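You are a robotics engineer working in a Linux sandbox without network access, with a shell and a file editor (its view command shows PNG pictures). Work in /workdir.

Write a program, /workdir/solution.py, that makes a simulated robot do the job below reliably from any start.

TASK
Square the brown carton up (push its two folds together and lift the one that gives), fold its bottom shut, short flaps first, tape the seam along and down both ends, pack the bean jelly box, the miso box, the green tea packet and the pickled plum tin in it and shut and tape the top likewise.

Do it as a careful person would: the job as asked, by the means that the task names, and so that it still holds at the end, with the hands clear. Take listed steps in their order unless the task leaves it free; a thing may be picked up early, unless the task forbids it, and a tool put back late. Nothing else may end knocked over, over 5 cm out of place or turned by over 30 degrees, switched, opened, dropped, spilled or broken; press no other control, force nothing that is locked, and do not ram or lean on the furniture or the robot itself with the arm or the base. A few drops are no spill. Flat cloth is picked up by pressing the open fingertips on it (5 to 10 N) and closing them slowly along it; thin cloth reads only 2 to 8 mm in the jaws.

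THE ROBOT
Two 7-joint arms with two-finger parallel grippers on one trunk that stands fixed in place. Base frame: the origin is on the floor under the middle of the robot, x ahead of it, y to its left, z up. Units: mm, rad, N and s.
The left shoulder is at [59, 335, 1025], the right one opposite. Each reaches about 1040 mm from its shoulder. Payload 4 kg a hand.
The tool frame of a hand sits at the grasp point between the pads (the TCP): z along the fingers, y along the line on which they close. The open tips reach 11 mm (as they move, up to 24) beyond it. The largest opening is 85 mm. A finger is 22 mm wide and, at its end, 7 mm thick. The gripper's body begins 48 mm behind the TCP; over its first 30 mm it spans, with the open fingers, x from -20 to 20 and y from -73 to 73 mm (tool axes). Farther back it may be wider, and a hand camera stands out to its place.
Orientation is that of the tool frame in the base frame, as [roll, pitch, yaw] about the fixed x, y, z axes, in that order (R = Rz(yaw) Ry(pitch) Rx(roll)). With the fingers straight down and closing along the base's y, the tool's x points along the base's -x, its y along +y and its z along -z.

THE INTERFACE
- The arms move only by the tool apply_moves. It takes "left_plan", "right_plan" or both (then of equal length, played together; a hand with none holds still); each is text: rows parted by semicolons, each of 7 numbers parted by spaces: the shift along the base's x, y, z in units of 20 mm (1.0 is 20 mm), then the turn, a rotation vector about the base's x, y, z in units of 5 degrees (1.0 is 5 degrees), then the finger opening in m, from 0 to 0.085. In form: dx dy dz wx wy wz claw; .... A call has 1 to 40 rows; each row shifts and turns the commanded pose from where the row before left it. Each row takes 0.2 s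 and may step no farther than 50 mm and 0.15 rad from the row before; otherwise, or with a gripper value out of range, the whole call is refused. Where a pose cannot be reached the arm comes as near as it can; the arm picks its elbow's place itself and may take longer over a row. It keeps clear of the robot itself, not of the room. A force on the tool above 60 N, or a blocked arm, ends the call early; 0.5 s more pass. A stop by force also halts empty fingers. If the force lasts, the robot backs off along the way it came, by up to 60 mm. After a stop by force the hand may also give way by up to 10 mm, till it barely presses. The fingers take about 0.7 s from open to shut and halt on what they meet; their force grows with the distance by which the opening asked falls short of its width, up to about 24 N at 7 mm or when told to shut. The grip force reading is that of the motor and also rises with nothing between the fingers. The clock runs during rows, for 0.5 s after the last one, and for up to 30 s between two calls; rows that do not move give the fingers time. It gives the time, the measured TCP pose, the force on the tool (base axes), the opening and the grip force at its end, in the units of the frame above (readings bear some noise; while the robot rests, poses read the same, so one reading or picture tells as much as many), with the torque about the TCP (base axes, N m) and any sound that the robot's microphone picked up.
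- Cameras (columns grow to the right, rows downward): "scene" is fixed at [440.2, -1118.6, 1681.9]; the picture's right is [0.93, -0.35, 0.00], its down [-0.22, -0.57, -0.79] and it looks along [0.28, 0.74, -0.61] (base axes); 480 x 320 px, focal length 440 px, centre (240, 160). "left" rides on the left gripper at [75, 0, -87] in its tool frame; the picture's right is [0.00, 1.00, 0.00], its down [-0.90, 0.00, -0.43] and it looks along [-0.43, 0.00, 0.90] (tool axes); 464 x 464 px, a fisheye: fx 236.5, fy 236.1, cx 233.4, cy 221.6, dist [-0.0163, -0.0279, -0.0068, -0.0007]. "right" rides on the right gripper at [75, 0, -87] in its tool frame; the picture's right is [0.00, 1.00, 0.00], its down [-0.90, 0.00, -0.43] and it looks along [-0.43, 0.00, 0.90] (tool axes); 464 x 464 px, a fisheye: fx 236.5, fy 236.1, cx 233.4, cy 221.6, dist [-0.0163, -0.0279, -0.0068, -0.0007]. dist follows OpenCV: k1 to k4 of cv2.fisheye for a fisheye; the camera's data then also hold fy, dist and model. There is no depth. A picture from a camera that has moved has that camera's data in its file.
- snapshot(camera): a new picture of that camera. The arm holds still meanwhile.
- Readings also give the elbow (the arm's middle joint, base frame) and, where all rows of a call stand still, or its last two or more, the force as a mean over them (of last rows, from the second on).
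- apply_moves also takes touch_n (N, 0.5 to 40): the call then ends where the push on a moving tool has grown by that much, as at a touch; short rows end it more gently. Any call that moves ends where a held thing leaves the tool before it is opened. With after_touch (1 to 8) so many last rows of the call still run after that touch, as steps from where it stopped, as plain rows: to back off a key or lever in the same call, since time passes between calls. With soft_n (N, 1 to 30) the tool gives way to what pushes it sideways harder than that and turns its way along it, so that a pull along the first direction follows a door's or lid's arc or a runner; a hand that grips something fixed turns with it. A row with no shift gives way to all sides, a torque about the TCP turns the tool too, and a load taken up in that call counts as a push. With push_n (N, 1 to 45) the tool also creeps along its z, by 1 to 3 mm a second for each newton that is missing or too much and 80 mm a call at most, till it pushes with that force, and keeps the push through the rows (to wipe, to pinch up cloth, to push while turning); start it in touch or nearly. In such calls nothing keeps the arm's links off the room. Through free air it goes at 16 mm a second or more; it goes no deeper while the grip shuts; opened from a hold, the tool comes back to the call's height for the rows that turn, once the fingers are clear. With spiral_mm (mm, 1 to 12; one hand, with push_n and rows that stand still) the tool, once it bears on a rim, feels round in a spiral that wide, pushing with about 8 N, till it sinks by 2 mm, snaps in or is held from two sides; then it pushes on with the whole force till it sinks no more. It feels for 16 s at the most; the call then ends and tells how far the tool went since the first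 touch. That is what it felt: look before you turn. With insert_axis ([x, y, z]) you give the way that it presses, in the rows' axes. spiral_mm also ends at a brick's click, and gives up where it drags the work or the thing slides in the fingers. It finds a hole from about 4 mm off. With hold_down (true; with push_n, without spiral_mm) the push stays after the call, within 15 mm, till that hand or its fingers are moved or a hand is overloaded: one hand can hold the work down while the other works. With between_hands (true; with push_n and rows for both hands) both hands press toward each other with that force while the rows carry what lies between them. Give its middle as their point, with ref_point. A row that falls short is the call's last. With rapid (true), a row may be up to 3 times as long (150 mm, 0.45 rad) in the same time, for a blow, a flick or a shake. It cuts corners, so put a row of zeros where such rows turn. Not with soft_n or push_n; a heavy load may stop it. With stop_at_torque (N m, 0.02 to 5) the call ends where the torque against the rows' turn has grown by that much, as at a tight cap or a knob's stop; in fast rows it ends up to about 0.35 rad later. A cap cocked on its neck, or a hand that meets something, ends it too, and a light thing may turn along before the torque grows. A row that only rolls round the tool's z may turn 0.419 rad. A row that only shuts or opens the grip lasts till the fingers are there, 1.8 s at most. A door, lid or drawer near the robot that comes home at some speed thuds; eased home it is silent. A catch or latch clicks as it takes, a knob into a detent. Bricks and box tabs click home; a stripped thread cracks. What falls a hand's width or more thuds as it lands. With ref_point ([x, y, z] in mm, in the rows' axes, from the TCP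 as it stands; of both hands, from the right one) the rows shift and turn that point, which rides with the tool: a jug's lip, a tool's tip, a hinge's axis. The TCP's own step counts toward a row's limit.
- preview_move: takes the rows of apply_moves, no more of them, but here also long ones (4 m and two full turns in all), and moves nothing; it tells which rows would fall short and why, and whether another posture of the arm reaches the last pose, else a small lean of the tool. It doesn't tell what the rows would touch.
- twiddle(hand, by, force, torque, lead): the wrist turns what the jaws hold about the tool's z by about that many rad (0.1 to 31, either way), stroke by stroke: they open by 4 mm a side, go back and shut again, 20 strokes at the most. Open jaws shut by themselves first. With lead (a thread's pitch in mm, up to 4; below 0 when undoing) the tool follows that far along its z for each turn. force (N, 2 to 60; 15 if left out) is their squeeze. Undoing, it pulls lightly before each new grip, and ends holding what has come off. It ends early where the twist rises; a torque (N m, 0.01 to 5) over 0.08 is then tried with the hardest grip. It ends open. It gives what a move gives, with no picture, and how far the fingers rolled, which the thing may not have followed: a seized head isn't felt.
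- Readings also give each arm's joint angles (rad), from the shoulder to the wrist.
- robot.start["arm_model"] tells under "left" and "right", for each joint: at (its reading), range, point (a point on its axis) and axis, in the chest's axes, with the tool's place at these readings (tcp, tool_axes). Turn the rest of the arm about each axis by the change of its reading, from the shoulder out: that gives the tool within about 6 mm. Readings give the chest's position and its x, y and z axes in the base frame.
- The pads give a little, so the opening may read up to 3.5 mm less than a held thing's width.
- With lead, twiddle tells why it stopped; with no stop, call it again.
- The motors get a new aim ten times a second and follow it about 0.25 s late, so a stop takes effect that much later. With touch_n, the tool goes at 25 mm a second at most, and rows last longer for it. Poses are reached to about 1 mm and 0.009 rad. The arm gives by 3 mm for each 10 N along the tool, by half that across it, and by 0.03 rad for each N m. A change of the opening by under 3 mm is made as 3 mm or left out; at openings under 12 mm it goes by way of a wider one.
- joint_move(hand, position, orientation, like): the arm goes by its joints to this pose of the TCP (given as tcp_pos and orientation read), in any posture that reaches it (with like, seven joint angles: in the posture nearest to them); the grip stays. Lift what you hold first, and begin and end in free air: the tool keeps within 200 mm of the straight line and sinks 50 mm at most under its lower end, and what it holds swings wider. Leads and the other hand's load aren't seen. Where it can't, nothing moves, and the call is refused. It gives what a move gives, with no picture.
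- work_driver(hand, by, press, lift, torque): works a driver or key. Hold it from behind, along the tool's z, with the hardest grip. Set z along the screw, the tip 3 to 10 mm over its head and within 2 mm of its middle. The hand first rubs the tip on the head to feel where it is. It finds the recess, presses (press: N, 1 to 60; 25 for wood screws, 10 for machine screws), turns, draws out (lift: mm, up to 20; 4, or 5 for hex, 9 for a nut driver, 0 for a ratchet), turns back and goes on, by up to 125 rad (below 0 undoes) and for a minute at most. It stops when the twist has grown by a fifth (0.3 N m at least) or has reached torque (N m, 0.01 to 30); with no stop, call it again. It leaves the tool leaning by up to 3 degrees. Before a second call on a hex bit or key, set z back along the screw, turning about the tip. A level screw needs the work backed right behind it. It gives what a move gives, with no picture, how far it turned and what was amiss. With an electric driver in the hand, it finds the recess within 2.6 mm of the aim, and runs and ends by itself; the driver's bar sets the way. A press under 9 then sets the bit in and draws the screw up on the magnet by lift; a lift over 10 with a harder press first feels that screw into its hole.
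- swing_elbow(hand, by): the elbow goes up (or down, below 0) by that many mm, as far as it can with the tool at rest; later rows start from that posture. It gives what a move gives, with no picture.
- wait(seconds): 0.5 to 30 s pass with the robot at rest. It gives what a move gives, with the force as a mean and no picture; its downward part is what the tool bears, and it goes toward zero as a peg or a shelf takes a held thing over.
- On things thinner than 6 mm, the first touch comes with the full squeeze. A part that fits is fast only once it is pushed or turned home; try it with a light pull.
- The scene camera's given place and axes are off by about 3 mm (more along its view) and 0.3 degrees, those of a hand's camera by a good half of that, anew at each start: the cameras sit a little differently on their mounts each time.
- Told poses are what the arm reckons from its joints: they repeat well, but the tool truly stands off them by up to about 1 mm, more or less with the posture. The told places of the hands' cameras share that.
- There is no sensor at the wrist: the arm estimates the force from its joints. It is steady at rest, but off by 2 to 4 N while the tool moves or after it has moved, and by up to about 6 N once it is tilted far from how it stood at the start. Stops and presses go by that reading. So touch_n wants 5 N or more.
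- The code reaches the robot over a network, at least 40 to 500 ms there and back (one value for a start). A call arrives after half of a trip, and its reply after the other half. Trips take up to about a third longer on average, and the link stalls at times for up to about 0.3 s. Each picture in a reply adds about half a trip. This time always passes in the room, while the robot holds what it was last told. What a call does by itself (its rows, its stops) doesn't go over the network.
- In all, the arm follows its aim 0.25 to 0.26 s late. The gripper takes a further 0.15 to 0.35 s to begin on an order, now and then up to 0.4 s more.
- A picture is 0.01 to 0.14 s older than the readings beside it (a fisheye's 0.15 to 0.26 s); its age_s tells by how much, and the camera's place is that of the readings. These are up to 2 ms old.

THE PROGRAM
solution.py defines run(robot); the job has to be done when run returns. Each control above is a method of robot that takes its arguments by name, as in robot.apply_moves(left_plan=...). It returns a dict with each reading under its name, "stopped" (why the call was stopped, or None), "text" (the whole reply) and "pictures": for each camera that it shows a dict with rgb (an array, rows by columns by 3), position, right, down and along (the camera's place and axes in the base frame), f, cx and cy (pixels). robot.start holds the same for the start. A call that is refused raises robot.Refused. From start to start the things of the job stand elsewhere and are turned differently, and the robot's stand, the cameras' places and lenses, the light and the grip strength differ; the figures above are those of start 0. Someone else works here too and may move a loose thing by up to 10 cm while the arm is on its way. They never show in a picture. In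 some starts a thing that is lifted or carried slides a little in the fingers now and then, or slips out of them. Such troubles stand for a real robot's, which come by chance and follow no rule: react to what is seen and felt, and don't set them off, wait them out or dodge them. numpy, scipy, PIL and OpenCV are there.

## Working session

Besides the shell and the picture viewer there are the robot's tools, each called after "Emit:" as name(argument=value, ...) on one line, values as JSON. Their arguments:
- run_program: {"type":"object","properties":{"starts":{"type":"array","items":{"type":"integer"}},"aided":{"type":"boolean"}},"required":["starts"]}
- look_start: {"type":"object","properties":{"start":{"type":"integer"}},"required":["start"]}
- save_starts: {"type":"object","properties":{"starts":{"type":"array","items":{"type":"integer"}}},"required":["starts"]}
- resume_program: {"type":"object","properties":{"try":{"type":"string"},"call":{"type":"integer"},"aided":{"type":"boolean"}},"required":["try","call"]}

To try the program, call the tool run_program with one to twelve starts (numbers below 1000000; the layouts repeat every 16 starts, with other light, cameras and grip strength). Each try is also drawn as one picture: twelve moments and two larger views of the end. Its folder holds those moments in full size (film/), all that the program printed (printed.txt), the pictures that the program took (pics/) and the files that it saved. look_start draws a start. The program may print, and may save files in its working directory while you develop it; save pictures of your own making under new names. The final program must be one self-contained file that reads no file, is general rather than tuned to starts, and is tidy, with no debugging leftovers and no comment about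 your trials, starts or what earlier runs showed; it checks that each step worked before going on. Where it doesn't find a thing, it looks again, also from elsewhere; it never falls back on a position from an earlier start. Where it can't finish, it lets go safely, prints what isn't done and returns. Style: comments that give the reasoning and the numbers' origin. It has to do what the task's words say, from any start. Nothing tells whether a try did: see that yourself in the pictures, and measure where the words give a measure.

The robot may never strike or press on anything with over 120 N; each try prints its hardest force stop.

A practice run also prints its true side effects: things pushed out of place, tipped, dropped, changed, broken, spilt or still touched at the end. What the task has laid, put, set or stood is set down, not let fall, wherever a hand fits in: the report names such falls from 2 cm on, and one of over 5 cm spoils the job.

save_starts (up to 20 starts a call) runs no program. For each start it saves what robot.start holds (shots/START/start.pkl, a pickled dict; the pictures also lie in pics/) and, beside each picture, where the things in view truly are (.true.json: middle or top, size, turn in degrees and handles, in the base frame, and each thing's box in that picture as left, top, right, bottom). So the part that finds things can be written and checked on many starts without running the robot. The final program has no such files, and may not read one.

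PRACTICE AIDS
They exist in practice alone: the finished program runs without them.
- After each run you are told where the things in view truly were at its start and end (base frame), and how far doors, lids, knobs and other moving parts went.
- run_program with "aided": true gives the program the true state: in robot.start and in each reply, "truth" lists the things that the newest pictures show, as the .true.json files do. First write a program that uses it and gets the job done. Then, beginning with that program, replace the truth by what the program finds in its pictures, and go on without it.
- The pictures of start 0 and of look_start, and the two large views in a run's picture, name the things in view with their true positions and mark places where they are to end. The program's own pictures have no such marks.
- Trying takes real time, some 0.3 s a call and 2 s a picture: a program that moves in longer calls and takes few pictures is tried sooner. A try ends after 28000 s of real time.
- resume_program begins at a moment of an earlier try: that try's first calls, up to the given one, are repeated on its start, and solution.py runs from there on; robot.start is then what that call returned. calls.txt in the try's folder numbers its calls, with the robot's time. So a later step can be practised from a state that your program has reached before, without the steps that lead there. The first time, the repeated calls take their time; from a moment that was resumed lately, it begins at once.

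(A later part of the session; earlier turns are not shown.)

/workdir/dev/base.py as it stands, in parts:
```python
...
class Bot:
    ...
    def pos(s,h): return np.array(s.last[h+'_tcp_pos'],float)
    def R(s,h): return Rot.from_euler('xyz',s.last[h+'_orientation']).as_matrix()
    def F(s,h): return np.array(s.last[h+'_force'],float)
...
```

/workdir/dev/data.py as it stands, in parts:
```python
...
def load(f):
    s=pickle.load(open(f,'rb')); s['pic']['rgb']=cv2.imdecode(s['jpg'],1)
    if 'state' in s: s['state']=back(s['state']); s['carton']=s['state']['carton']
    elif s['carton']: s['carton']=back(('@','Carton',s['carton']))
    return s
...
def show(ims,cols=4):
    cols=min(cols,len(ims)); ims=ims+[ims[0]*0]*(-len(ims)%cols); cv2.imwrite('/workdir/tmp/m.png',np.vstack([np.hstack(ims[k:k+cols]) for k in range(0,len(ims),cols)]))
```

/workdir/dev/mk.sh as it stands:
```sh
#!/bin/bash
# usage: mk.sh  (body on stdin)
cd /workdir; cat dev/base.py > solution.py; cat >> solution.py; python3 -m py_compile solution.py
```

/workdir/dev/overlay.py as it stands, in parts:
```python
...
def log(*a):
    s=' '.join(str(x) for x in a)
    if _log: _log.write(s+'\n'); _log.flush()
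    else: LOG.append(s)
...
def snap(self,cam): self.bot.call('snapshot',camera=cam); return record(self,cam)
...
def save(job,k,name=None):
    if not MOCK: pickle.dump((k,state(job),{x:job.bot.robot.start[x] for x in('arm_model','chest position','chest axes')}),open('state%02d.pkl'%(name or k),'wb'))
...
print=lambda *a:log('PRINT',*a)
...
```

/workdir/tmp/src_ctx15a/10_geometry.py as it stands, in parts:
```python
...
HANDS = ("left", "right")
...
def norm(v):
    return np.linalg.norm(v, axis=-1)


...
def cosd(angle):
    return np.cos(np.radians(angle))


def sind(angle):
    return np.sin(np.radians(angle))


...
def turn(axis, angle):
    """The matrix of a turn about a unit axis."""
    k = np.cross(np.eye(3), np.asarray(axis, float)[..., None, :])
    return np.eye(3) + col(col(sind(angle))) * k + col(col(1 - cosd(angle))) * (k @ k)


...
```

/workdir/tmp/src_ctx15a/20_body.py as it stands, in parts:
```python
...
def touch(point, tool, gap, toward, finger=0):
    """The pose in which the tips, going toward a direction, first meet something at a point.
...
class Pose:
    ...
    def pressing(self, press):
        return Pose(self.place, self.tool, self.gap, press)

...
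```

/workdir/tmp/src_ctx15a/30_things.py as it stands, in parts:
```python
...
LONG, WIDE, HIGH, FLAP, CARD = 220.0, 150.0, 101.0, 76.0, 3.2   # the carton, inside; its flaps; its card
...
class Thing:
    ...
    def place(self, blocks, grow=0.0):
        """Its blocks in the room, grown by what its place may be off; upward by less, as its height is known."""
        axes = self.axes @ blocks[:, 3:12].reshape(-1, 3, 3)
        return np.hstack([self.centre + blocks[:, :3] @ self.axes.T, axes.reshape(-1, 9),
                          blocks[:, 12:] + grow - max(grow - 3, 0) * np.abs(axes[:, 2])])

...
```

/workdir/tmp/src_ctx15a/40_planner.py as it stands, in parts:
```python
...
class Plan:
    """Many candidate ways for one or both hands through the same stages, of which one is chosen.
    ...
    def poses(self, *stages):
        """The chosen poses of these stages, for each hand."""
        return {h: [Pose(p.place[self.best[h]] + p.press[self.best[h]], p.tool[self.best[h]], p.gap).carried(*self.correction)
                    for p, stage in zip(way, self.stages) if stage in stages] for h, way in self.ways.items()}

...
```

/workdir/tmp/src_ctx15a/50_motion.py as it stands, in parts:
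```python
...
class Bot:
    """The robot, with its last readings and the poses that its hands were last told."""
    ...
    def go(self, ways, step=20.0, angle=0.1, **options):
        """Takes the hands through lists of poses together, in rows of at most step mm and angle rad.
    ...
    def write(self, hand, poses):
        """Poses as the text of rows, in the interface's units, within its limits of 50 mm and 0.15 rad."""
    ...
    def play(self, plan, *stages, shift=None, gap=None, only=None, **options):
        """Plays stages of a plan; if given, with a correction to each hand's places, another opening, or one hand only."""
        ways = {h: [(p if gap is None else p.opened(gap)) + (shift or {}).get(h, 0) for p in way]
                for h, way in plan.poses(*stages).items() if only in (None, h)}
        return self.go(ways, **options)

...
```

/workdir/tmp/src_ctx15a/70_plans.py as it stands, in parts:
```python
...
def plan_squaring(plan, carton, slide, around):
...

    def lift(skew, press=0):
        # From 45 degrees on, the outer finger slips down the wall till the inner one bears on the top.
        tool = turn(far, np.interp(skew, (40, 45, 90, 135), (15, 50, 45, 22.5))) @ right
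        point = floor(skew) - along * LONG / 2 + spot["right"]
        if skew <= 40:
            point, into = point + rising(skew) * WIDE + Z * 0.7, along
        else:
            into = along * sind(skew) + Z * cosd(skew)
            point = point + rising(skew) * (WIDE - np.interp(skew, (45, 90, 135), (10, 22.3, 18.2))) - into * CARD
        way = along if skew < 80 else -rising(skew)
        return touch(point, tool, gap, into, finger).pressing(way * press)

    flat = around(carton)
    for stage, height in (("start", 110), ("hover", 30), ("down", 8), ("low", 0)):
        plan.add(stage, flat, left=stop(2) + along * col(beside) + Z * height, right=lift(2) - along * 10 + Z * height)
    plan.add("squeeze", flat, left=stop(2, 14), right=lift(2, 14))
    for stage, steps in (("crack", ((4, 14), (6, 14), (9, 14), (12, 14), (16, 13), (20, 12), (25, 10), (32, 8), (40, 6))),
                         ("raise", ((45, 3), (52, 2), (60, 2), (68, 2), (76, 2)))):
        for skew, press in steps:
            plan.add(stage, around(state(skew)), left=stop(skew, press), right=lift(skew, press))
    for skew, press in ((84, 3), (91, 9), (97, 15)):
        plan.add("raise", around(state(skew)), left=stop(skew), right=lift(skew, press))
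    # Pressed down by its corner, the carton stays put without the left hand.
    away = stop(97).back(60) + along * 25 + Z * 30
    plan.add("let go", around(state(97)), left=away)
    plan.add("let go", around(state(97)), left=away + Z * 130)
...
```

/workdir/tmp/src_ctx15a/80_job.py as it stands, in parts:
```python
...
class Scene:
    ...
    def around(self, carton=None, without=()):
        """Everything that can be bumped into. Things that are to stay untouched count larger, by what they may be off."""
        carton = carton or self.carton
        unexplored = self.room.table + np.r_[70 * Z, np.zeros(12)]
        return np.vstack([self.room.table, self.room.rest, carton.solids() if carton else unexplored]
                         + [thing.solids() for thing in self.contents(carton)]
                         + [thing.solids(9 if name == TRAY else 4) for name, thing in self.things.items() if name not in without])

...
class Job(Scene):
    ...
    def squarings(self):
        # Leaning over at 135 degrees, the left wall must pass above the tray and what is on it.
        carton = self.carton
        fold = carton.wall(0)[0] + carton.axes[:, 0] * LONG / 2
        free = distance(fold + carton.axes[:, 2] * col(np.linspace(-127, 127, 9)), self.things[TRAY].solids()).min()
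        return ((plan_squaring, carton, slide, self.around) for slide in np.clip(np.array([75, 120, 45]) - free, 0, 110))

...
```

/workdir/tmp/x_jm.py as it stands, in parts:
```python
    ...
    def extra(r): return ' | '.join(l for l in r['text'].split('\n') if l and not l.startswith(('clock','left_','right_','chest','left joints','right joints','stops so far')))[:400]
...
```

```bash
cd /workdir; dev/mk.sh <<'E'
def run(robot):
    b=Bot(robot)
    for h in HANDS: print(h,b.pos(h),b.F(h),b.R(h).T.round(2).tolist(),robot.start[h+'_finger_gap'])
    print(b.extra())
    for c in ('scene','right'):
        b.show('',c)
        for n,t in b.cur.items():
            if 'wall' in n or 'tray' in n: print(n,t)
E
```

```text
(no output)
```

Emit:
resume_program(try="072_start502", call=45, aided=true)

```text
start 502: the program ran to its end; ended at 181 s after 2 calls; force stops 0; side effects: carton right is still touched; carton left is still touched; picture: runs/073_start502/film.png
truly, at the start (base frame, mm): bean jelly box middle [728.0, 142.0, 758.0], turned -92.0 degrees; brown carton inside top [625.0, -87.0, 818.0], turned -100.0 degrees; miso box middle [651.0, 184.0, 764.0], turned -92.0 degrees; green tea packet middle [569.0, 187.0, 762.0], turned -92.0 degrees; pickled plum tin middle [604.0, 90.0, 765.0], turned -92.0 degrees; brown carton back bottom flap middle [555.0, -227.0, 751.0], turned to 0.0 degrees (shut 90.0, open 0.0); brown carton back wall middle [642.0, -243.0, 751.0], turned to 178.0 degrees (shut 90.0, open 0.0); brown carton front bottom flap middle [581.0, -79.0, 742.0], turned to 0.0 degrees (shut 90.0, open 0.0); brown carton left bottom flap middle [592.0, -46.0, 748.0], turned to 0.0 degrees (shut 90.0, open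 0.0); green tray middle [646.0, 144.0, 747.0], turned -92.0 degrees; brown carton left wall middle [675.0, -61.0, 748.0], turned to 2.0 degrees (shut 90.0, open 0.0); brown carton back top flap middle [730.0, -258.0, 751.0], turned to 0.0 degrees (shut 90.0, open 0.0); brown carton front top flap middle [756.0, -111.0, 742.0], turned to 0.0 degrees (shut 90.0, open 0.0); brown carton left top flap middle [759.0, -76.0, 748.0], turned to 0.0 degrees (shut 90.0, open 0.0); red tape gun middle [688.0, -453.0, 769.0], turned -4.0 degrees
truly, at the end (base frame, mm): bean jelly box middle [728.0, 142.0, 758.0], turned -92.0 degrees; brown carton inside top [622.0, -106.0, 820.0], turned -101.0 degrees; miso box middle [651.0, 184.0, 764.0], turned -92.0 degrees; green tea packet middle [569.0, 187.0, 762.0], turned -92.0 degrees; pickled plum tin middle [604.0, 90.0, 765.0], turned -92.0 degrees; brown carton left wall middle [676.0, -60.0, 796.0], turned to 42.5 degrees (shut 90.0, open 0.0); brown carton right wall middle [635.0, -279.0, 796.0], turned to 42.5 degrees (shut 90.0, open 0.0); brown carton left top flap middle [760.0, -75.0, 796.0], turned to 0.0 degrees (shut 90.0, open 0.0); brown carton back wall middle [646.0, -223.0, 849.0], turned to 137.5 degrees (shut 90.0, open 0.0); brown carton right top flap middle [719.0, -294.0, 796.0], turned to -0.0 degrees (shut 90.0, open 0.0); brown carton right bottom flap middle [552.0, -263.0, 796.0], turned to -0.0 degrees (shut 90.0, open 0.0); brown carton back top flap middle [733.0, -239.0, 849.0], turned to 0.0 degrees (shut 90.0, open 0.0); brown carton front top flap middle [753.0, -132.0, 743.0], turned to 0.0 degrees (shut 90.0, open 0.0); brown carton back bottom flap middle [558.0, -207.0, 849.0], turned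 to 0.0 degrees (shut 90.0, open 0.0); brown carton left bottom flap middle [593.0, -44.0, 796.0], turned to 0.0 degrees (shut 90.0, open 0.0); green tray middle [646.0, 144.0, 747.0], turned -92.0 degrees
truly, parts that move: brown carton back bottom flap turns from 90 (shut) to 0 (open) degrees: 0 at the start, 0 to 0 on the way, 0 at the end; brown carton back wall turns from 90 (shut) to 0 (open) degrees: 178 at the start, 137.5 to 178 on the way, 137.5 at the end; brown carton front bottom flap turns from 90 (shut) to 0 (open) degrees: 0 at the start, 0 to 0.1 on the way, 0.1 at the end; brown carton left bottom flap turns from 90 (shut) to 0 (open) degrees: 0 at the start, 0 to 0 on the way, 0 at the end; brown carton left wall turns from 90 (shut) to 0 (open) degrees: 2 at the start, 2 to 42.6 on the way, 42.5 at the end; brown carton back top flap turns from 90 (shut) to 0 (open) degrees: 0 at the start, 0 to 0 on the way, 0 at the end; brown carton front top flap turns from 90 (shut) to 0 (open) degrees: 0 at the start, 0 to 0 on the way, 0 at the end; brown carton left top flap turns from 90 (shut) to 0 (open) degrees: 0 at the start, 0 to 0 on the way, 0 at the end
```

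```bash
cd /workdir; cat runs/073_start502/printed.txt | cut -c1-400; ls runs/073_start502/pics; python3 - <<'E'
from PIL import Image
import glob
fs=sorted(glob.glob('/workdir/runs/073_start502/pics/*.png'))[-2:]
ims=[Image.open(f).convert('RGB') for f in fs]; ims=[i.resize((i.width*2,i.height*2),Image.BICUBIC) for i in ims]
o=Image.new('RGB',(sum(i.width for i in ims),max(i.height for i in ims))); x=0
for i in ims: o.paste(i,(x,0)); x+=i.width
o.save('/workdir/tmp/m.png')
E
```

```text
063_scene.json
063_scene.png
064_right.json
064_right.png
```

View /workdir/tmp/m.png

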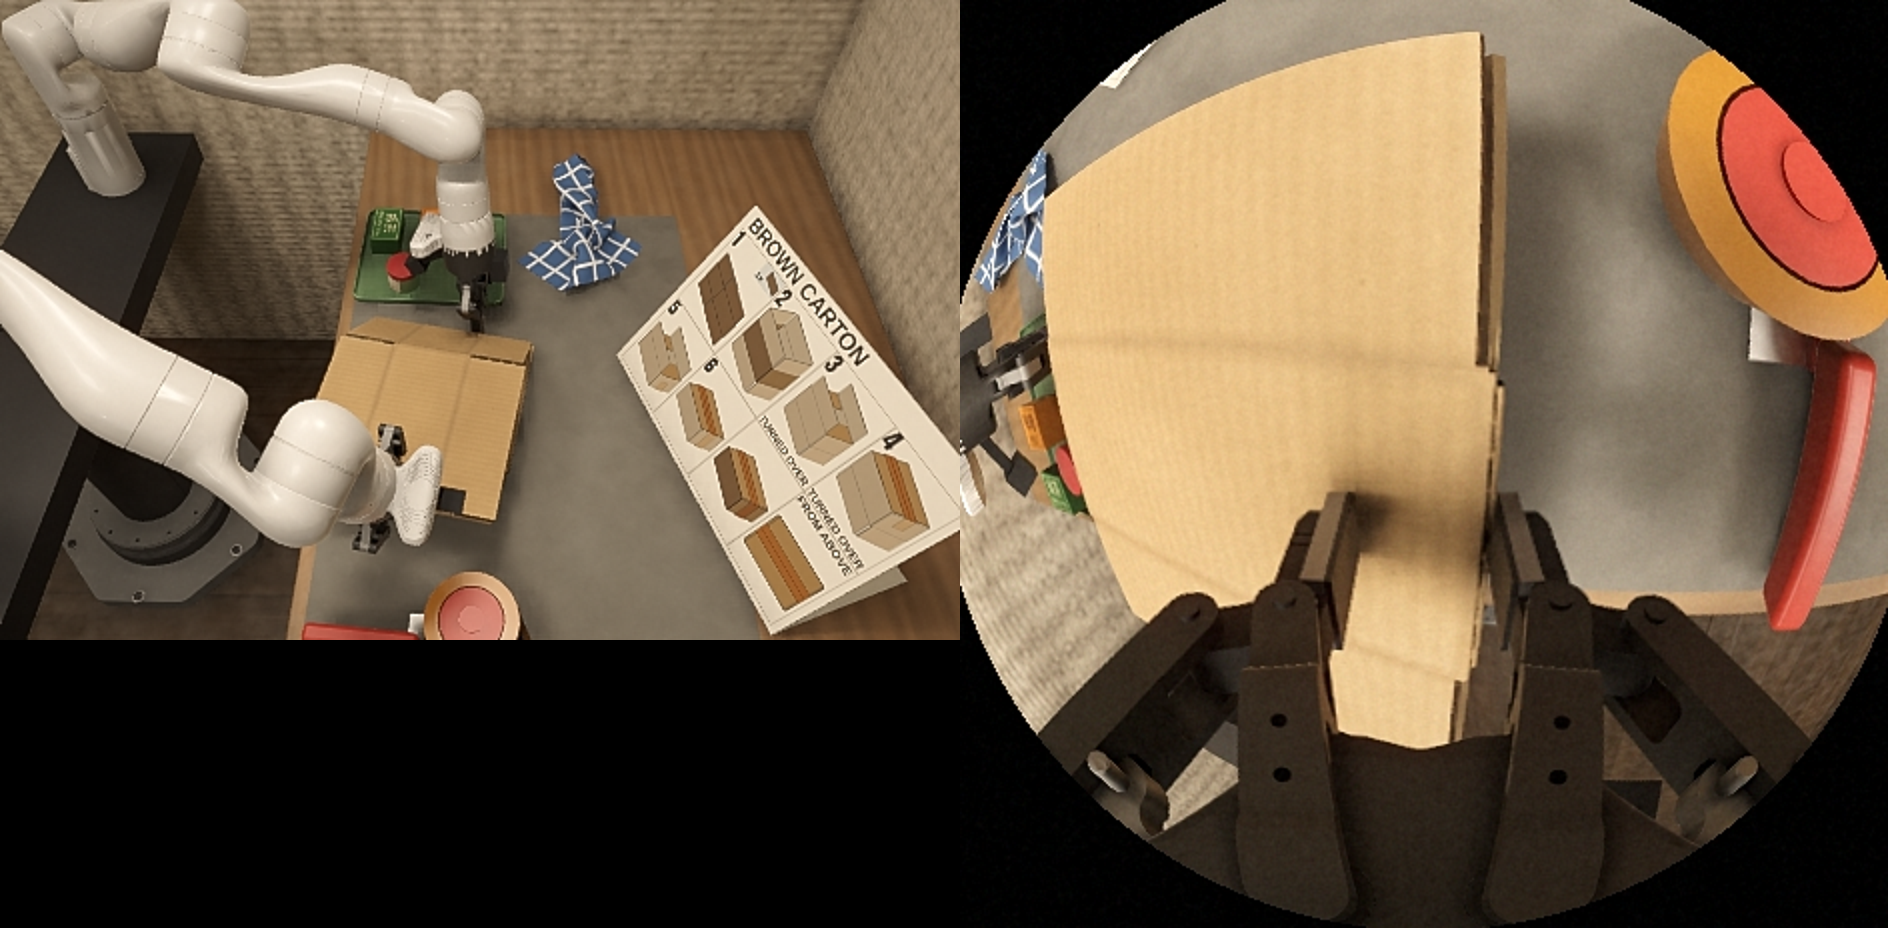

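Emit:
resume_program(try="072_start502", call=46, aided=true)

```text
start 502: the program ran to its end; ended at 188 s after 2 calls; force stops 0; side effects: carton right is still touched; carton back is still touched; carton left is still touched; picture: runs/074_start502/film.png
truly, at the start (base frame, mm): bean jelly box middle [728.0, 142.0, 758.0], turned -92.0 degrees; brown carton inside top [625.0, -87.0, 818.0], turned -100.0 degrees; miso box middle [651.0, 184.0, 764.0], turned -92.0 degrees; green tea packet middle [569.0, 187.0, 762.0], turned -92.0 degrees; pickled plum tin middle [604.0, 90.0, 765.0], turned -92.0 degrees; brown carton back bottom flap middle [555.0, -227.0, 751.0], turned to 0.0 degrees (shut 90.0, open 0.0); brown carton back wall middle [642.0, -243.0, 751.0], turned to 178.0 degrees (shut 90.0, open 0.0); brown carton front bottom flap middle [581.0, -79.0, 742.0], turned to 0.0 degrees (shut 90.0, open 0.0); brown carton left bottom flap middle [592.0, -46.0, 748.0], turned to 0.0 degrees (shut 90.0, open 0.0); green tray middle [646.0, 144.0, 747.0], turned -92.0 degrees; brown carton left wall middle [675.0, -61.0, 748.0], turned to 2.0 degrees (shut 90.0, open 0.0); brown carton back top flap middle [730.0, -258.0, 751.0], turned to 0.0 degrees (shut 90.0, open 0.0); brown carton front top flap middle [756.0, -111.0, 742.0], turned to 0.0 degrees (shut 90.0, open 0.0); brown carton left top flap middle [759.0, -76.0, 748.0], turned to 0.0 degrees (shut 90.0, open 0.0); red tape gun middle [688.0, -453.0, 769.0], turned -4.0 degrees
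truly, at the end (base frame, mm): brown carton middle [671.0, -120.0, 771.0], turned -103.0 degrees; bean jelly box middle [728.0, 142.0, 758.0], turned -92.0 degrees; brown carton inside top [632.0, -90.0, 845.0], turned -103.0 degrees; miso box middle [651.0, 184.0, 764.0], turned -92.0 degrees; green tea packet middle [569.0, 187.0, 762.0], turned -92.0 degrees; pickled plum tin middle [604.0, 90.0, 765.0], turned -92.0 degrees; brown carton right wall middle [637.0, -271.0, 859.0], turned to 34.1 degrees (shut 90.0, open 0.0); brown carton back wall middle [650.0, -213.0, 889.0], turned to 146.0 degrees (shut 90.0, open 0.0); brown carton left wall middle [684.0, -62.0, 802.0], turned to 34.1 degrees (shut 90.0, open 0.0); brown carton right top flap middle [720.0, -290.0, 859.0], turned to -0.0 degrees (shut 90.0, open 0.0); brown carton left top flap middle [767.0, -81.0, 802.0], turned to 0.0 degrees (shut 90.0, open 0.0); brown carton back top flap middle [737.0, -233.0, 889.0], turned to 0.0 degrees (shut 90.0, open 0.0); brown carton right bottom flap middle [554.0, -253.0, 859.0], turned to -0.0 degrees (shut 90.0, open 0.0); brown carton back bottom flap middle [563.0, -194.0, 889.0], turned to 0.0 degrees (shut 90.0, open 0.0); brown carton front top flap middle [758.0, -140.0, 771.0], turned to 0.0 degrees (shut 90.0, open 0.0); brown carton left bottom flap middle [601.0, -43.0, 802.0], turned to 0.0 degrees (shut 90.0, open 0.0)
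truly, parts that move: brown carton back bottom flap turns from 90 (shut) to 0 (open) degrees: 0 at the start, 0 to 0 on the way, 0 at the end; brown carton back wall turns from 90 (shut) to 0 (open) degrees: 178 at the start, 137.5 to 178 on the way, 146 at the end; brown carton front bottom flap turns from 90 (shut) to 0 (open) degrees: 0 at the start, 0 to 0 on the way, 0 at the end; brown carton left bottom flap turns from 90 (shut) to 0 (open) degrees: 0 at the start, 0 to 0 on the way, 0 at the end; brown carton left wall turns from 90 (shut) to 0 (open) degrees: 2 at the start, 2 to 42.6 on the way, 34.1 at the end; brown carton back top flap turns from 90 (shut) to 0 (open) degrees: 0 at the start, 0 to 0 on the way, 0 at the end; brown carton front top flap turns from 90 (shut) to 0 (open) degrees: 0 at the start, 0 to 0 on the way, 0 at the end; brown carton left top flap turns from 90 (shut) to 0 (open) degrees: 0 at the start, 0 to 0 on the way, 0 at the end
```

```bash
cd /workdir; ls -la runs/073_start502 runs/074_start502 | head -40; cat runs/074_start502/printed.txt | cut -c1-400; cat > tmp/last2.py <<'E'
from PIL import Image
import glob,sys
fs=sorted(glob.glob('/workdir/runs/%s/pics/*.png'%sys.argv[1]))[-int(sys.argv[2]):]; sc=float(sys.argv[3])
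ims=[Image.open(f).convert('RGB') for f in fs]; ims=[i.resize((int(i.width*sc),int(i.height*sc)),Image.BICUBIC) for i in ims]
o=Image.new('RGB',(sum(i.width for i in ims),max(i.height for i in ims))); x=0
for i in ims: o.paste(i,(x,0)); x+=i.width
o.save('/workdir/tmp/m.png')
E
python3 tmp/last2.py 074_start502 2 1.3
```

```text
runs/073_start502:
total 1612
drwxr-xr-x   4 agent agent    4096 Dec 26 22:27 .
drwxr-xr-x 154 agent agent    4096 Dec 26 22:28 ..
-rw-r--r--   1 agent agent     981 Jan  1  1970 calls.txt
drwxr-xr-x   2 agent agent    4096 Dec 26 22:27 film
-rw-r--r--   1 agent agent 1598768 Jan  1  1970 film.png
-rw-r--r--   1 agent agent    1679 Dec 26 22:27 log.txt
drwxr-xr-x   2 agent agent    4096 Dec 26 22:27 pics
-rw-r--r--   1 agent agent       0 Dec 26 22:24 printed.txt
-rw-r--r--   1 agent agent   20861 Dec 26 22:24 solution.py

runs/074_start502:
total 1056
drwxr-xr-x   4 agent agent    4096 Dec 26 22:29 .
drwxr-xr-x 154 agent agent    4096 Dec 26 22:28 ..
-rw-r--r--   1 agent agent    1004 Jan  1  1970 calls.txt
drwxr-xr-x   2 agent agent    4096 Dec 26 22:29 film
-rw-r--r--   1 agent agent 1028596 Jan  1  1970 film.png
-rw-r--r--   1 agent agent    1622 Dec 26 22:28 log.txt
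drwxr-xr-x   2 agent agent    4096 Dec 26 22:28 pics
-rw-r--r--   1 agent agent       0 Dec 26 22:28 printed.txt
-rw-r--r--   1 agent agent   20861 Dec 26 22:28 solution.py
```

View /workdir/tmp/m.png

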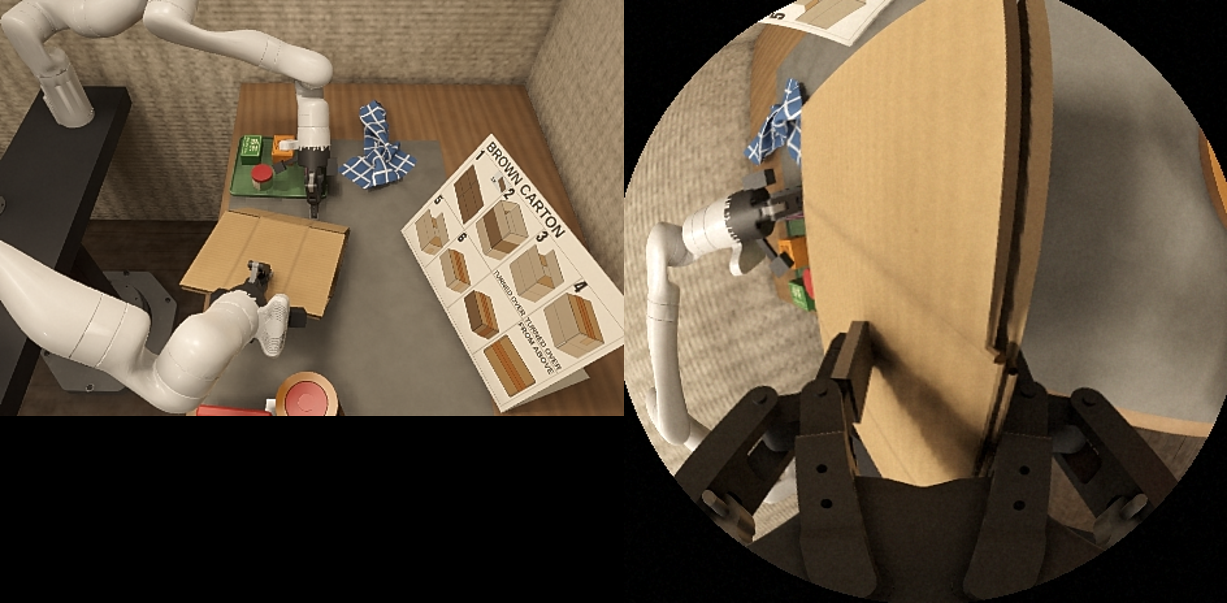

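```bash
cd /workdir; cat dev/build.py; grep -n "def touch" -A22 src/20_body.py; python3 - <<'E'
import pickle
s=pickle.load(open('/workdir/runs/072_start502/shot040.pkl','rb')); print(s['state'].keys(), s['state']['_told'])
E
```

```text
import sys,glob,base64,argparse,pickle,py_compile
def source(): return ''.join(open(f).read() for f in sorted(glob.glob('/workdir/src/*.py')))
def dev(last=99,truth=True,resume='',film=(),verbose=True,mock=False,extra=''):
    return source()+'\nLAST=%d; TRUTH=%r; RESUME=%r; FILM=%r; VERBOSE=%r; MOCK=%r; LOG=[]\n'%(last,truth,resume,tuple(film),verbose,mock)+open('/workdir/dev/overlay.py').read()+extra
if __name__=='__main__':
    a=argparse.ArgumentParser(); a.add_argument('--final',action='store_true'); a.add_argument('--last',type=int,default=99); a.add_argument('--see',action='store_true'); a.add_argument('--resume',nargs=2); a.add_argument('--film',default=''); a.add_argument('--extra'); a=a.parse_args()
    r=''
    if a.resume:
        rr=a.resume[0].split('_'); d=glob.glob('/workdir/runs/%03d_*%s'%(int(rr[0]),'start'+rr[1] if rr[1:] else ''))[0]; raw=open(d+'/state%02d.pkl'%int(a.resume[1]),'rb').read(); r=base64.b64encode(raw).decode(); print(d.split('/')[-1],'call',pickle.loads(raw)[1]['_n'])
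    open('/workdir/solution.py','w').write(source() if a.final else dev(a.last,not a.see,r,a.film.split(','),extra=open(a.extra).read() if a.extra else ''))
    py_compile.compile('/workdir/solution.py',doraise=True)
145:def touch(point, tool, gap, toward, finger=0):
146-    """The pose in which the tips, going toward a direction, first meet something at a point.
147-
148-    finger is +1 or -1 for the one finger on that side of the tool's y, or 0 for both.
149-    Within 5 degrees of flat, the middle of an edge counts instead of its corner.
150-    """
151-    lead = np.clip(12 * apply(flip(tool), toward), -1, 1)
152-    middle = finger * (gap + TIP_THICK) / 2
153-    half = np.where(finger == 0, gap / 2 + TIP_THICK, TIP_THICK / 2)
154-    corner = vec(lead[..., 0] * TIP_WIDTH / 2, middle + lead[..., 1] * half, tip_reach(gap))
155-    return Pose(point - apply(tool, corner), tool, gap)
156-
157-
158-class Pose:
159-    """A hand's place, axes and opening.
160-
161-    press is added to the place only when the move is made: the arm is springy (about
162-    0.75 mm for each N), so aiming past a surface sets the force on it.
163-    """
164-
165-    def __init__(self, place, tool, gap, press=np.zeros(3)):
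166-        self.place, self.tool, self.gap, self.press = place, tool, gap, press
167-
dict_keys(['greys', 'room', 'carton', 'things', 'packed', 'grip', 'busy', 'taken', 'spot', 'seam', 'holding', 'gun_home', 'gun_taken', 'stepname', '_told', '_carry', '_n']) {'left': ('@', 'Pose', {'place': array([724.08492521,  25.13112117, 795.9788629 ]), 'tool': array([[-0.98205323,  0.16844192,  0.08484554],
       [ 0.14469684,  0.96143259, -0.23390211],
       [-0.12097219, -0.21742744, -0.968551  ]]), 'gap': np.float64(0.0), 'press': array([0., 0., 0.])}), 'right': ('@', 'Pose', {'place': array([ 625.14591789, -349.45164667,  805.29555249]), 'tool': array([[ 0.98480517, -0.16669021,  0.04871488],
       [-0.17361736, -0.95143422,  0.25422419],
       [ 0.00397232, -0.25881905, -0.96591766]]), 'gap': np.float64(36.0), 'press': array([0., 0., 0.])})}
```

```bash
cd /workdir; python3 - <<'E'
import re
s=open('src/70_plans.py').read()
a=s.index("    def lift(skew, press=0):"); b=s.index("    flat = around(carton)")
open('tmp/lift_old.txt','w').write(s[a:b])
new='''    def lift(skew, press=0):
        # From 40 degrees on, the outer finger slips down past the corner till the inner one bears on the top. The fingers
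        # stay steeper than the wall up to 70 degrees: a sharper corner would wedge in between them.
        tool = turn(far, np.interp(skew, (40, 70, 90, 135), (15, 20, 45, 22.5))) @ right
        point = floor(skew) - along * LONG / 2 + spot["right"] + rising(skew) * WIDE
        down, into = np.interp(skew, (40, 70, 90, 135), (-0.7, 10, 22.3, 18.2)), along * sind(skew) + Z * cosd(skew)
        if skew < 70:
            point, into = point - rising(75) * down - along * np.interp(skew, (40, 70), (0, CARD)), along
        else:
            point = point - rising(skew) * down - into * CARD
        return touch(point, tool, gap, into, finger).pressing((along if skew < 80 else -rising(skew)) * press)

'''
s=s[:a]+new+s[b:]
s=s.replace('''("raise", ((45, 3), (52, 2), (60, 2), (68, 2), (76, 2)))''','''("raise", ((47, 5), (55, 4), (62, 3), (70, 2), (77, 2)))''')
open('src/70_plans.py','w').write(s)
import pickle
sh=pickle.load(open('runs/072_start502/shot040.pkl','rb')); st=pickle.load(open('runs/072_start502/state02.pkl','rb'))
sh['state']['_n']=44
pickle.dump((2,sh['state'],st[2]),open('runs/072_start502/state40.pkl','wb'))
E
cat > tmp/x_raise.py <<'E'

def xsq(self):
    b=self.bot; hover=dict(b.told); best=None
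    c=self.carton
    for fill,*args in self.squarings():
        p=Plan(fill,args,np.random.default_rng(1),60000); k=p.stages.index('hover'); kc=max(i for i,s in enumerate(p.stages) if s=='crack')
        e={h:norm(p.ways[h][k].place-hover[h].place)+100*norm((p.ways[h][k].tool-hover[h].tool).reshape(-1,9))+100*norm((p.ways[h][kc].tool-b.tool(h)).reshape(-1,9)) for h in HANDS}
        p.best={h:e[h].argmin() for h in HANDS}
        d=sum(norm(p.poses('crack')[h][-1].place-b.place(h)) for h in HANDS); log('slide',args[1],d,{h:e[h].min() for h in HANDS})
        if best is None or d<best[0]: best=d,p
    p=best[1]; b.told={h:p.poses('crack')[h][-1] for h in HANDS}
    def show():
        T=snap(self,'scene'); log('     ##',[(n[13:],t.get('now'),t['centre']) for n,t in T.items() if n.endswith(('left wall','front wall','right wall'))])
    W=p.poses('raise')
    for i in range(len(W['left'])):
        b.tag='r%d'%i; b.go({h:[W[h][i]] for h in HANDS},step=7,angle=.06); show()
    b.play(p,'let go',step=25); b.play(p,'beyond',step=8); show()
Job.square=xsq
E
python3 dev/build.py --resume 72_502 40 --last 2 --extra tmp/x_raise.py
```

```text
072_start502 call 44
```

Emit:
resume_program(try="072_start502", call=44, aided=true)

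```text
start 502: the program ran to its end; ended at 218 s after 18 calls; force stops 0; side effects: carton right is still touched; carton back is still touched; picture: runs/075_start502/film.png
truly, at the start (base frame, mm): bean jelly box middle [728.0, 142.0, 758.0], turned -92.0 degrees; brown carton inside top [625.0, -87.0, 818.0], turned -100.0 degrees; miso box middle [651.0, 184.0, 764.0], turned -92.0 degrees; green tea packet middle [569.0, 187.0, 762.0], turned -92.0 degrees; pickled plum tin middle [604.0, 90.0, 765.0], turned -92.0 degrees; brown carton back bottom flap middle [555.0, -227.0, 751.0], turned to 0.0 degrees (shut 90.0, open 0.0); brown carton back wall middle [642.0, -243.0, 751.0], turned to 178.0 degrees (shut 90.0, open 0.0); brown carton front bottom flap middle [581.0, -79.0, 742.0], turned to 0.0 degrees (shut 90.0, open 0.0); brown carton left bottom flap middle [592.0, -46.0, 748.0], turned to 0.0 degrees (shut 90.0, open 0.0); green tray middle [646.0, 144.0, 747.0], turned -92.0 degrees; brown carton left wall middle [675.0, -61.0, 748.0], turned to 2.0 degrees (shut 90.0, open 0.0); brown carton back top flap middle [730.0, -258.0, 751.0], turned to 0.0 degrees (shut 90.0, open 0.0); brown carton front top flap middle [756.0, -111.0, 742.0], turned to 0.0 degrees (shut 90.0, open 0.0); brown carton left top flap middle [759.0, -76.0, 748.0], turned to 0.0 degrees (shut 90.0, open 0.0); red tape gun middle [688.0, -453.0, 769.0], turned -4.0 degrees
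truly, at the end (base frame, mm): brown carton middle [660.0, -156.0, 742.0], turned -102.0 degrees; bean jelly box middle [728.0, 142.0, 758.0], turned -92.0 degrees; brown carton inside top [616.0, -147.0, 818.0], turned -102.0 degrees; miso box middle [651.0, 184.0, 764.0], turned -92.0 degrees; green tea packet middle [569.0, 187.0, 762.0], turned -92.0 degrees; pickled plum tin middle [604.0, 90.0, 765.0], turned -92.0 degrees; brown carton right wall middle [639.0, -256.0, 818.0], turned to 96.7 degrees (shut 90.0, open 0.0); brown carton right top flap middle [722.0, -274.0, 818.0], turned to -0.0 degrees (shut 90.0, open 0.0); brown carton back wall middle [664.0, -138.0, 894.0], turned to 83.3 degrees (shut 90.0, open 0.0); brown carton right bottom flap middle [556.0, -239.0, 818.0], turned to -0.0 degrees (shut 90.0, open 0.0); brown carton back top flap middle [751.0, -156.0, 894.0], turned to 0.0 degrees (shut 90.0, open 0.0); brown carton back bottom flap middle [577.0, -120.0, 894.0], turned to 0.0 degrees (shut 90.0, open 0.0); brown carton left wall middle [685.0, -37.0, 818.0], turned to 96.7 degrees (shut 90.0, open 0.0); brown carton left top flap middle [768.0, -55.0, 818.0], turned to 0.0 degrees (shut 90.0, open 0.0); brown carton front top flap middle [747.0, -174.0, 742.0], turned to 0.1 degrees (shut 90.0, open 0.0); brown carton left bottom flap middle [601.0, -20.0, 818.0], turned to 0.0 degrees (shut 90.0, open 0.0)
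truly, parts that move: brown carton back bottom flap turns from 90 (shut) to 0 (open) degrees: 0 at the start, 0 to 0 on the way, 0 at the end; brown carton back wall turns from 90 (shut) to 0 (open) degrees: 178 at the start, 83.3 to 178 on the way, 83.3 at the end; brown carton front bottom flap turns from 90 (shut) to 0 (open) degrees: 0 at the start, 0 to 0.3 on the way, 0.2 at the end; brown carton left bottom flap turns from 90 (shut) to 0 (open) degrees: 0 at the start, 0 to 0 on the way, 0 at the end; brown carton left wall turns from 90 (shut) to 0 (open) degrees: 2 at the start, 2 to 96.7 on the way, 96.7 at the end; brown carton back top flap turns from 90 (shut) to 0 (open) degrees: 0 at the start, 0 to 0 on the way, 0 at the end; brown carton front top flap turns from 90 (shut) to 0 (open) degrees: 0 at the start, 0 to 0.1 on the way, 0.1 at the end; brown carton left top flap turns from 90 (shut) to 0 (open) degrees: 0 at the start, 0 to 0 on the way, 0 at the end
```

```bash
cd /workdir; cat runs/075_start502/log.txt | cut -c1-250
```

```text
== 2 square the carton  call 44  t=180
slide 62.67332458496094 10.370982299538024 {'left': np.float64(1.5861399276113337), 'right': np.float64(1.7105083945825368)}
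slide 107.67332458496094 28.922549171644 {'left': np.float64(1.5861399276113337), 'right': np.float64(1.7105083945825368)}
slide 32.67332458496094 18.05981745806147 {'left': np.float64(1.5861399276113337), 'right': np.float64(1.7105083945825368)}
   45   204 r0        L e[ 3  4 -2] F[ 1  4 -3] g0 R e[ 1 -3 -1] F[-1 -4 -1] g36  
     ## [('left wall', 49.3, [678.0, -62.0, 803.0])]
   47   206 r1        L e[ 3  3 -3] F[ 1  5 -5] g0 R e[ 2 -3  0] F[-2 -4  0] g36  
     ## [('left wall', 57.3, [680.0, -65.0, 811.0])]
   49   207 r2        L e[ 2  3 -2] F[ 3  5 -4] g0 R e[ 2 -3  0] F[-1 -4  2] g36  
     ## [('left wall', 63.6, [681.0, -66.0, 817.0])]
   51   208 r3        L e[ 3  5 -3] F[ 4  7 -6] g0 R e[ 2 -4  1] F[-2 -5  3] g36  
     ## [('left wall', 69.6, [682.0, -64.0, 820.0])]
   54   211 r4        L e[0 1 0] F[ 2  4 -5] g0 R e[ 1 -1  2] F[-1 -4  3] g36  stopped in row 3 (right hand): the held thing left the tool
     ## [('left wall', 79.6, [681.0, -63.0, 826.0])]
   56   212 r5        L e[ 0 -1  0] F[ 1  3 -5] g0 R e[ 1 -1  4] F[-2 -4  5] g36  
     ## [('left wall', 85.5, [682.0, -55.0, 828.0])]
   58   214 r6        L e[ 0 -1  2] F[ 3  3 -3] g0 R e[2 0 8] F[-3 -2 13] g37  
     ## [('left wall', 90.6, [683.0, -45.0, 819.0]), ('right wall', 90.6, [638.0, -264.0, 819.0])]
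   60   215 r7        L e[0 0 1] F[ 3  3 -2] g0 R e[ 3  2 13] F[-3 -2 18] g39  
     ## [('left wall', 96.6, [685.0, -38.0, 818.0])]
   62   218 let go    L e[ 0 -1  2] F[ 2  2 -3] g0 R e[ 3  2 13] F[-2 -1 18] g39  
FAILED 2 square the carton call 62 KeyError('left') Traceback (most recent call last):
  File "solution.py", line 2617, in f
    try: step()
         ~~~~^^
  File "solution.py", line 2656, in xsq
    b.play(p,'let go',step=25); b.play(p,'beyond',step=8); show()
    ~~~~~~^^^^^^^^^^^^^^^^^^^^
  File "solution.py", line 2447, in play
    d=np.abs(self.joints(h)-plan.joints[h][k]).max()
                            ~~~~~~~~~~~^^^
KeyError: 'left'

CRASH  run
    if not job.manage(name, step):
           ~~~~~~~~~~^^^^^^^^^^^^
  File "solution.py", line 2358, in manage
    step()
    ~~~~^^
  File "solution.py", line 2617, in f
    try: step()
         ~~~~^^
  File "solution.py", line 2656, in xsq
    b.play(p,'let go',step=25); b.play(p,'beyond',step=8); show()
    ~~~~~~^^^^^^^^^^^^^^^^^^^^
  File "solution.py", line 2447, in play
    d=np.abs(self.joints(h)-plan.joints[h][k]).max()
                            ~~~~~~~~~~~^^^
KeyError: 'left'
```

```bash
cd /workdir; for f in runs/065_*/log.txt runs/067_*/log.txt runs/072_*/log.txt runs/06[01]_*/log.txt; do awk -v f=$f '/^==/{k=$2} /moved [0-9]+mm/{match($0,/moved [0-9]+mm/); m=substr($0,RSTART+6,RLENGTH-8)+0; if(m>=22) print substr(f,6,12),k,substr($0,1,110)}' $f; done | cut -c1-140; sed -n 1,187p src/30_things.py | grep -n "def \|^class \|^[A-Z_, ]* = " | cut -c1-170
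```

```text
065_start403 2    see_carton carton call 54 moved 33mm 1deg err [-1 -1  0] 0deg skew 2.0/2.0 0.48/40/21.8
065_start405 13    see_thing green tea packet call 278 moved 51mm 0deg err [2 2 0] -1deg tilt 0 0.98/37/20.9
065_start407 2    !!see_carton carton call 59 moved 91mm 1deg err [  1  -3 -30] 3deg skew 2.0/22.8 0.50/35/17.0
065_start408 2    see_carton carton call 39 moved 23mm 0deg err [-1 -3  0] 0deg skew 2.0/2.0 0.63/66/10.0
065_start411 3    see_carton carton call 49 moved 90mm 8deg err [-1 -2  0] 0deg skew 94.0/92.4 0.70/99/20.2
065_start412 5    !!see_carton carton call 126 moved 114mm 1deg err [-1  1  0] 1deg skew 94.2/92.8 flaps [[0, 0, 0, 0], [0, 7
072_start501 2    see_carton carton call 41 moved 45mm 6deg err [0 1 0] 0deg skew 2.0/2.0 0.64/64/8.1
072_start502 2    see_carton carton call 54 moved 91mm 0deg err [ 0  1 -2] 0deg skew 2.0/3.0 0.63/121/34.8
072_start508 2    see_carton carton call 48 moved 105mm 0deg err [1 0 0] 0deg skew 2.0/2.0 0.41/24/2.0
072_start511 13    !!see_thing green tea packet call 297 moved 62mm 3deg err [-36  13   0] 1deg tilt 0 0.98/39/22.5
072_start511 13    see_thing green tea packet call 301 moved 39mm 3deg err [1 0 0] -2deg tilt 0 0.57/32/16.7
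060_start312 2    see_carton carton call 59 moved 76mm 0deg err [1 2 0] 0deg skew 2.0/2.0 0.53/42/16.3
060_start312 3    see_carton carton call 136 moved 22mm 5deg err [ 2 -1  0] 0deg skew 77.4/78.2 0.75/85/22.3
7:TABLE = 740.0
8:LONG, WIDE, HIGH, FLAP, CARD = 220.0, 150.0, 101.0, 76.0, 3.2   # the carton, inside; its flaps; its card
9:SUNK = 4.0      # the short flaps' creases lie this much lower, so that the long flaps shut over them
10:SLOT = 3.0      # what is cut away at each side of a flap
13:class Carton:
22:    def __init__(self, centre, axes, skew, flaps=None):
26:    def but(self, **changes):
31:    def folded(self, walls, angle):
37:    def wall(self, i):
47:    def flap(self, i, end=1):
53:    def on_flap(self, i, radius, shift):
58:    def solids(self):
72:    def moved(self, numbers):
77:    def resting(self):
80:    def turned(self, spin, centre):
83:    def facing(self, yaw):
94:def block(size, centre=(0, 0, 0), yaw=0):
98:def drum(diameter, height, centre=(0, 0, 0), count=4):
103:GUN, TRAY, TRAY_FLOOR = "tape gun", "tray", 4.0
104:JELLY, MISO, TEA, TIN = GOODS = ("bean jelly box", "miso box", "green tea packet", "pickled plum tin")
107:GUN_HEIGHT, HANDLE_Y = 29.0, -18.0
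108:ROLL, ROLL_RADIUS = np.array([38.0, 9.0, 0.0]), 54.0
109:ROLLER, ROLLER_RADIUS = np.array([142.0, -50.5, 0.0]), 12.0
110:HANDLE = block((130, 22, 34), (-88, HANDLE_Y, 0))
111:GUN_BALLS = np.array(
118:SHAPES = {name: (block(size), [(block(size), colour)]) for name, size, colour in (
127:class Thing:
130:    def __init__(self, name, centre, axes):
134:    def place(self, blocks, grow=0.0):
140:    def solids(self, grow=0.0):
143:    def looks(self):
146:    def turned(self, spin, centre):
149:    def moved(self, numbers):
152:    def outline(self):
159:    def resting(self, floor=TABLE):
163:def near(one, other, mm=8, degrees=4):
167:class Room:
170:    def __init__(self, corner, yaw):
186:    def depth(self, points):
```

```bash
cd /workdir; cat tmp/lf.py; python3 tmp/lf.py 072 2>&1 | cut -c1-200 | tail -30; grep -h " press " runs/072_*/log.txt runs/067_*/log.txt runs/065_*/log.txt | awk '{ $1="";$2=""; print}' | sed -E 's/C\[.*//' | grep -oE "e\[[^]]*\]" | awk '{gsub(/[e\[\]]/," "); print $3}' | sort -n | uniq -c
```

```text
import sys,glob,pickle,re; sys.path.insert(0,'/workdir/dev')
from mock import *
G,r=make(0,99); globals().update({k:G[k] for k in ('Z','turn','frame','Arm','truth_carton','renamed','Carton','bearing','over_edge','norm','rotvec')})
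for d in sorted(glob.glob('/workdir/runs/%s_start*'%sys.argv[1])):
    L=open(d+'/log.txt').read().split('\n')
    for i,l in enumerate(L):
        if 'catch+spa' in l:
            n=int(l.split()[0]); holder='left' if l.split()[3]=='L' else 'right'; h=G['OTHER'][holder]
            try: s=pickle.load(open(d+'/shot%03d.pkl'%(n+2),'rb')); s0=pickle.load(open(d+'/shot%03d.pkl'%(n+1),'rb'))
            except Exception as e: continue
            c=s['state']['carton'][2]; c=Carton(c['centre'],c['axes'],c['skew'],c['flaps']); t=truth_carton({**s0['truth'],**s['truth']})
            told=s['state']['_told'][h][2]; tool=told['tool']; out=c.axes[:,1]*G['SIDE'][h]
            best=min(((norm(rotvec(over_edge(out,a,b,ro)@tool.T)),a,b,ro) for ro in (0,90,180,270) for a in range(10,36,2) for b in range(-60,61,3)))
            f=next(x for x in L[i:] if re.match(r' +\d+ +\d+ fold ',x)); sh=(told['place']-c.centre)@c.axes
            tr=renamed(t,c) if t else None
            print(d[-3:],n,h,'tilt %d lean %d roll %d'%best[1:],'place',sh.round(), 'true-belief',((tr.centre-c.centre)@c.axes).round(1) if t else '', tr.flaps[1].round() if t else '',re.sub(' +',' ',f)[14:90])
496 104 left tilt 28 lean -45 roll 90 place [-37. 133. 179.] true-belief [-0.   0.6 -0.2] [ 0. 96. -0. 96.] L e[-1 -2 4] F[ 0 -1 5] g0 fl[85] 
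496 345 left tilt 28 lean -51 roll 0 place [-54. 136. 181.] true-belief [ 0.2  1.2 -1.4] [ 0. 93. -0. 94.] L e[-1 -2 4] F[-1 -1 5] g0 fl[84] 
499 109 left tilt 30 lean -45 roll 90 place [-41. 135. 179.] true-belief [-6.9 -0.2 -0.2] [ 0. 97.  0. 95.] L e[-2 -1 8] F[ 0 -1 5] g0 fl[79] 
499 339 left tilt 28 lean -45 roll 90 place [-37. 134. 180.] true-belief [-1.7  0.1 -1.3] [ 0. 94.  0. 86.] L e[-1 -2 9] F[0 1 2] g0 fl[78] 
500 101 left tilt 28 lean -36 roll 90 place [-42. 134. 181.] true-belief [-0.8 -2.4 -0.1] [-0. 96.  0. 96.] L e[-1 -2 3] F[ 0 -3 5] g0 fl[86] 
500 392 right tilt 30 lean 6 roll 180 place [  66. -132.  182.] true-belief [-2.   2.5 -1.4] [ 0. 93.  0. 86.] R e[2 2 5] F[2 4 5] g0 C[-2 10 0] fl[83, 88] hardest press of base trunk or 
504 108 left tilt 28 lean -33 roll 90 place [-29. 135. 181.] true-belief [ 1.2  3.9 -0.2] [ 0. 96.  0. 96.] L e[-1 -2 6] F[ 1 -2 5] g0 C[-1 -3 0] fl[83, 3] 
504 378 left tilt 28 lean -33 roll 270 place [-46. 134. 181.] true-belief [ 0.7  3.2 -1.3] [ 1. 93.  0. 94.] L e[ 0 -2 6] F[ 1 -2 5] g0 fl[83] 
505 95 left tilt 30 lean -36 roll 90 place [-49. 137. 181.] true-belief [12.8 -1.9 -0.1] [ 0. 90.  0. 97.]  e[ 0 -1 5] F[-2 -2 6] g0 C[ 0 -4 0] fl[84, 3] 
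505 322 left tilt 30 lean -42 roll 90 place [-35. 137. 180.] true-belief [ 0.   2.4 -1.3] [-1. 93.  0. 94.] L e[-2 -3 5] F[-3 -3 6] g0 fl[82] 
506 82 right tilt 30 lean 30 roll 90 place [  15. -135.  181.] true-belief [-0.5  1.7 -0.1] [ 1. 96.  0. 96.]  e[1 3 7] F[0 2 6] g0 C[0 3 0] fl[82] 
506 345 right tilt 28 lean -15 roll 90 place [  65. -135.  182.] true-belief [-0.3  2.1 -1.3] [-0. 94.  1. 94.] R e[0 2 5] F[2 1 7] g0 C[1 5 0] fl[83] 
507 87 right tilt 30 lean 6 roll 180 place [  62. -134.  182.] true-belief [ 7.7  1.6 -0.2] [ 0. 95. -0. 97.]  e[0 0 1] F[ 1 0 -2] g0 C[-14 89 0] 
509 101 right tilt 28 lean 9 roll 180 place [  65. -136.  182.] true-belief [-0.9  2.4 -0.1] [-0. 96.  0. 96.] R e[ 3 -2 17] F[ -4 -11 17] g0 C[-13 32 0] fl[36, 5, 7] 
511 126 left tilt 30 lean -39 roll 90 place [-48. 135. 180.] true-belief [-1.3  1.2 -0.2] [ 0. 96.  0. 96.] L e[-1 -2 3] F[-4 -2 6] g0 C[ 0 -4 0] fl[85] 
511 368 left tilt 24 lean -39 roll 90 place [-38. 133. 182.] true-belief [ 0.1  0.7 -1.4] [-0. 93.  1. 95.] L e[-2 -2 4] F[-2 -3 6] g0 fl[84] 
      1 -12
      1 -11
      1 -4
      1 -2
     22 -1
    101 0
     71 1
     26 2
     20 3
     41 4
     22 5
      2 6
      1 8
      9 9
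     18 10
     27 11
      9 12
      7 13
      1 20
```

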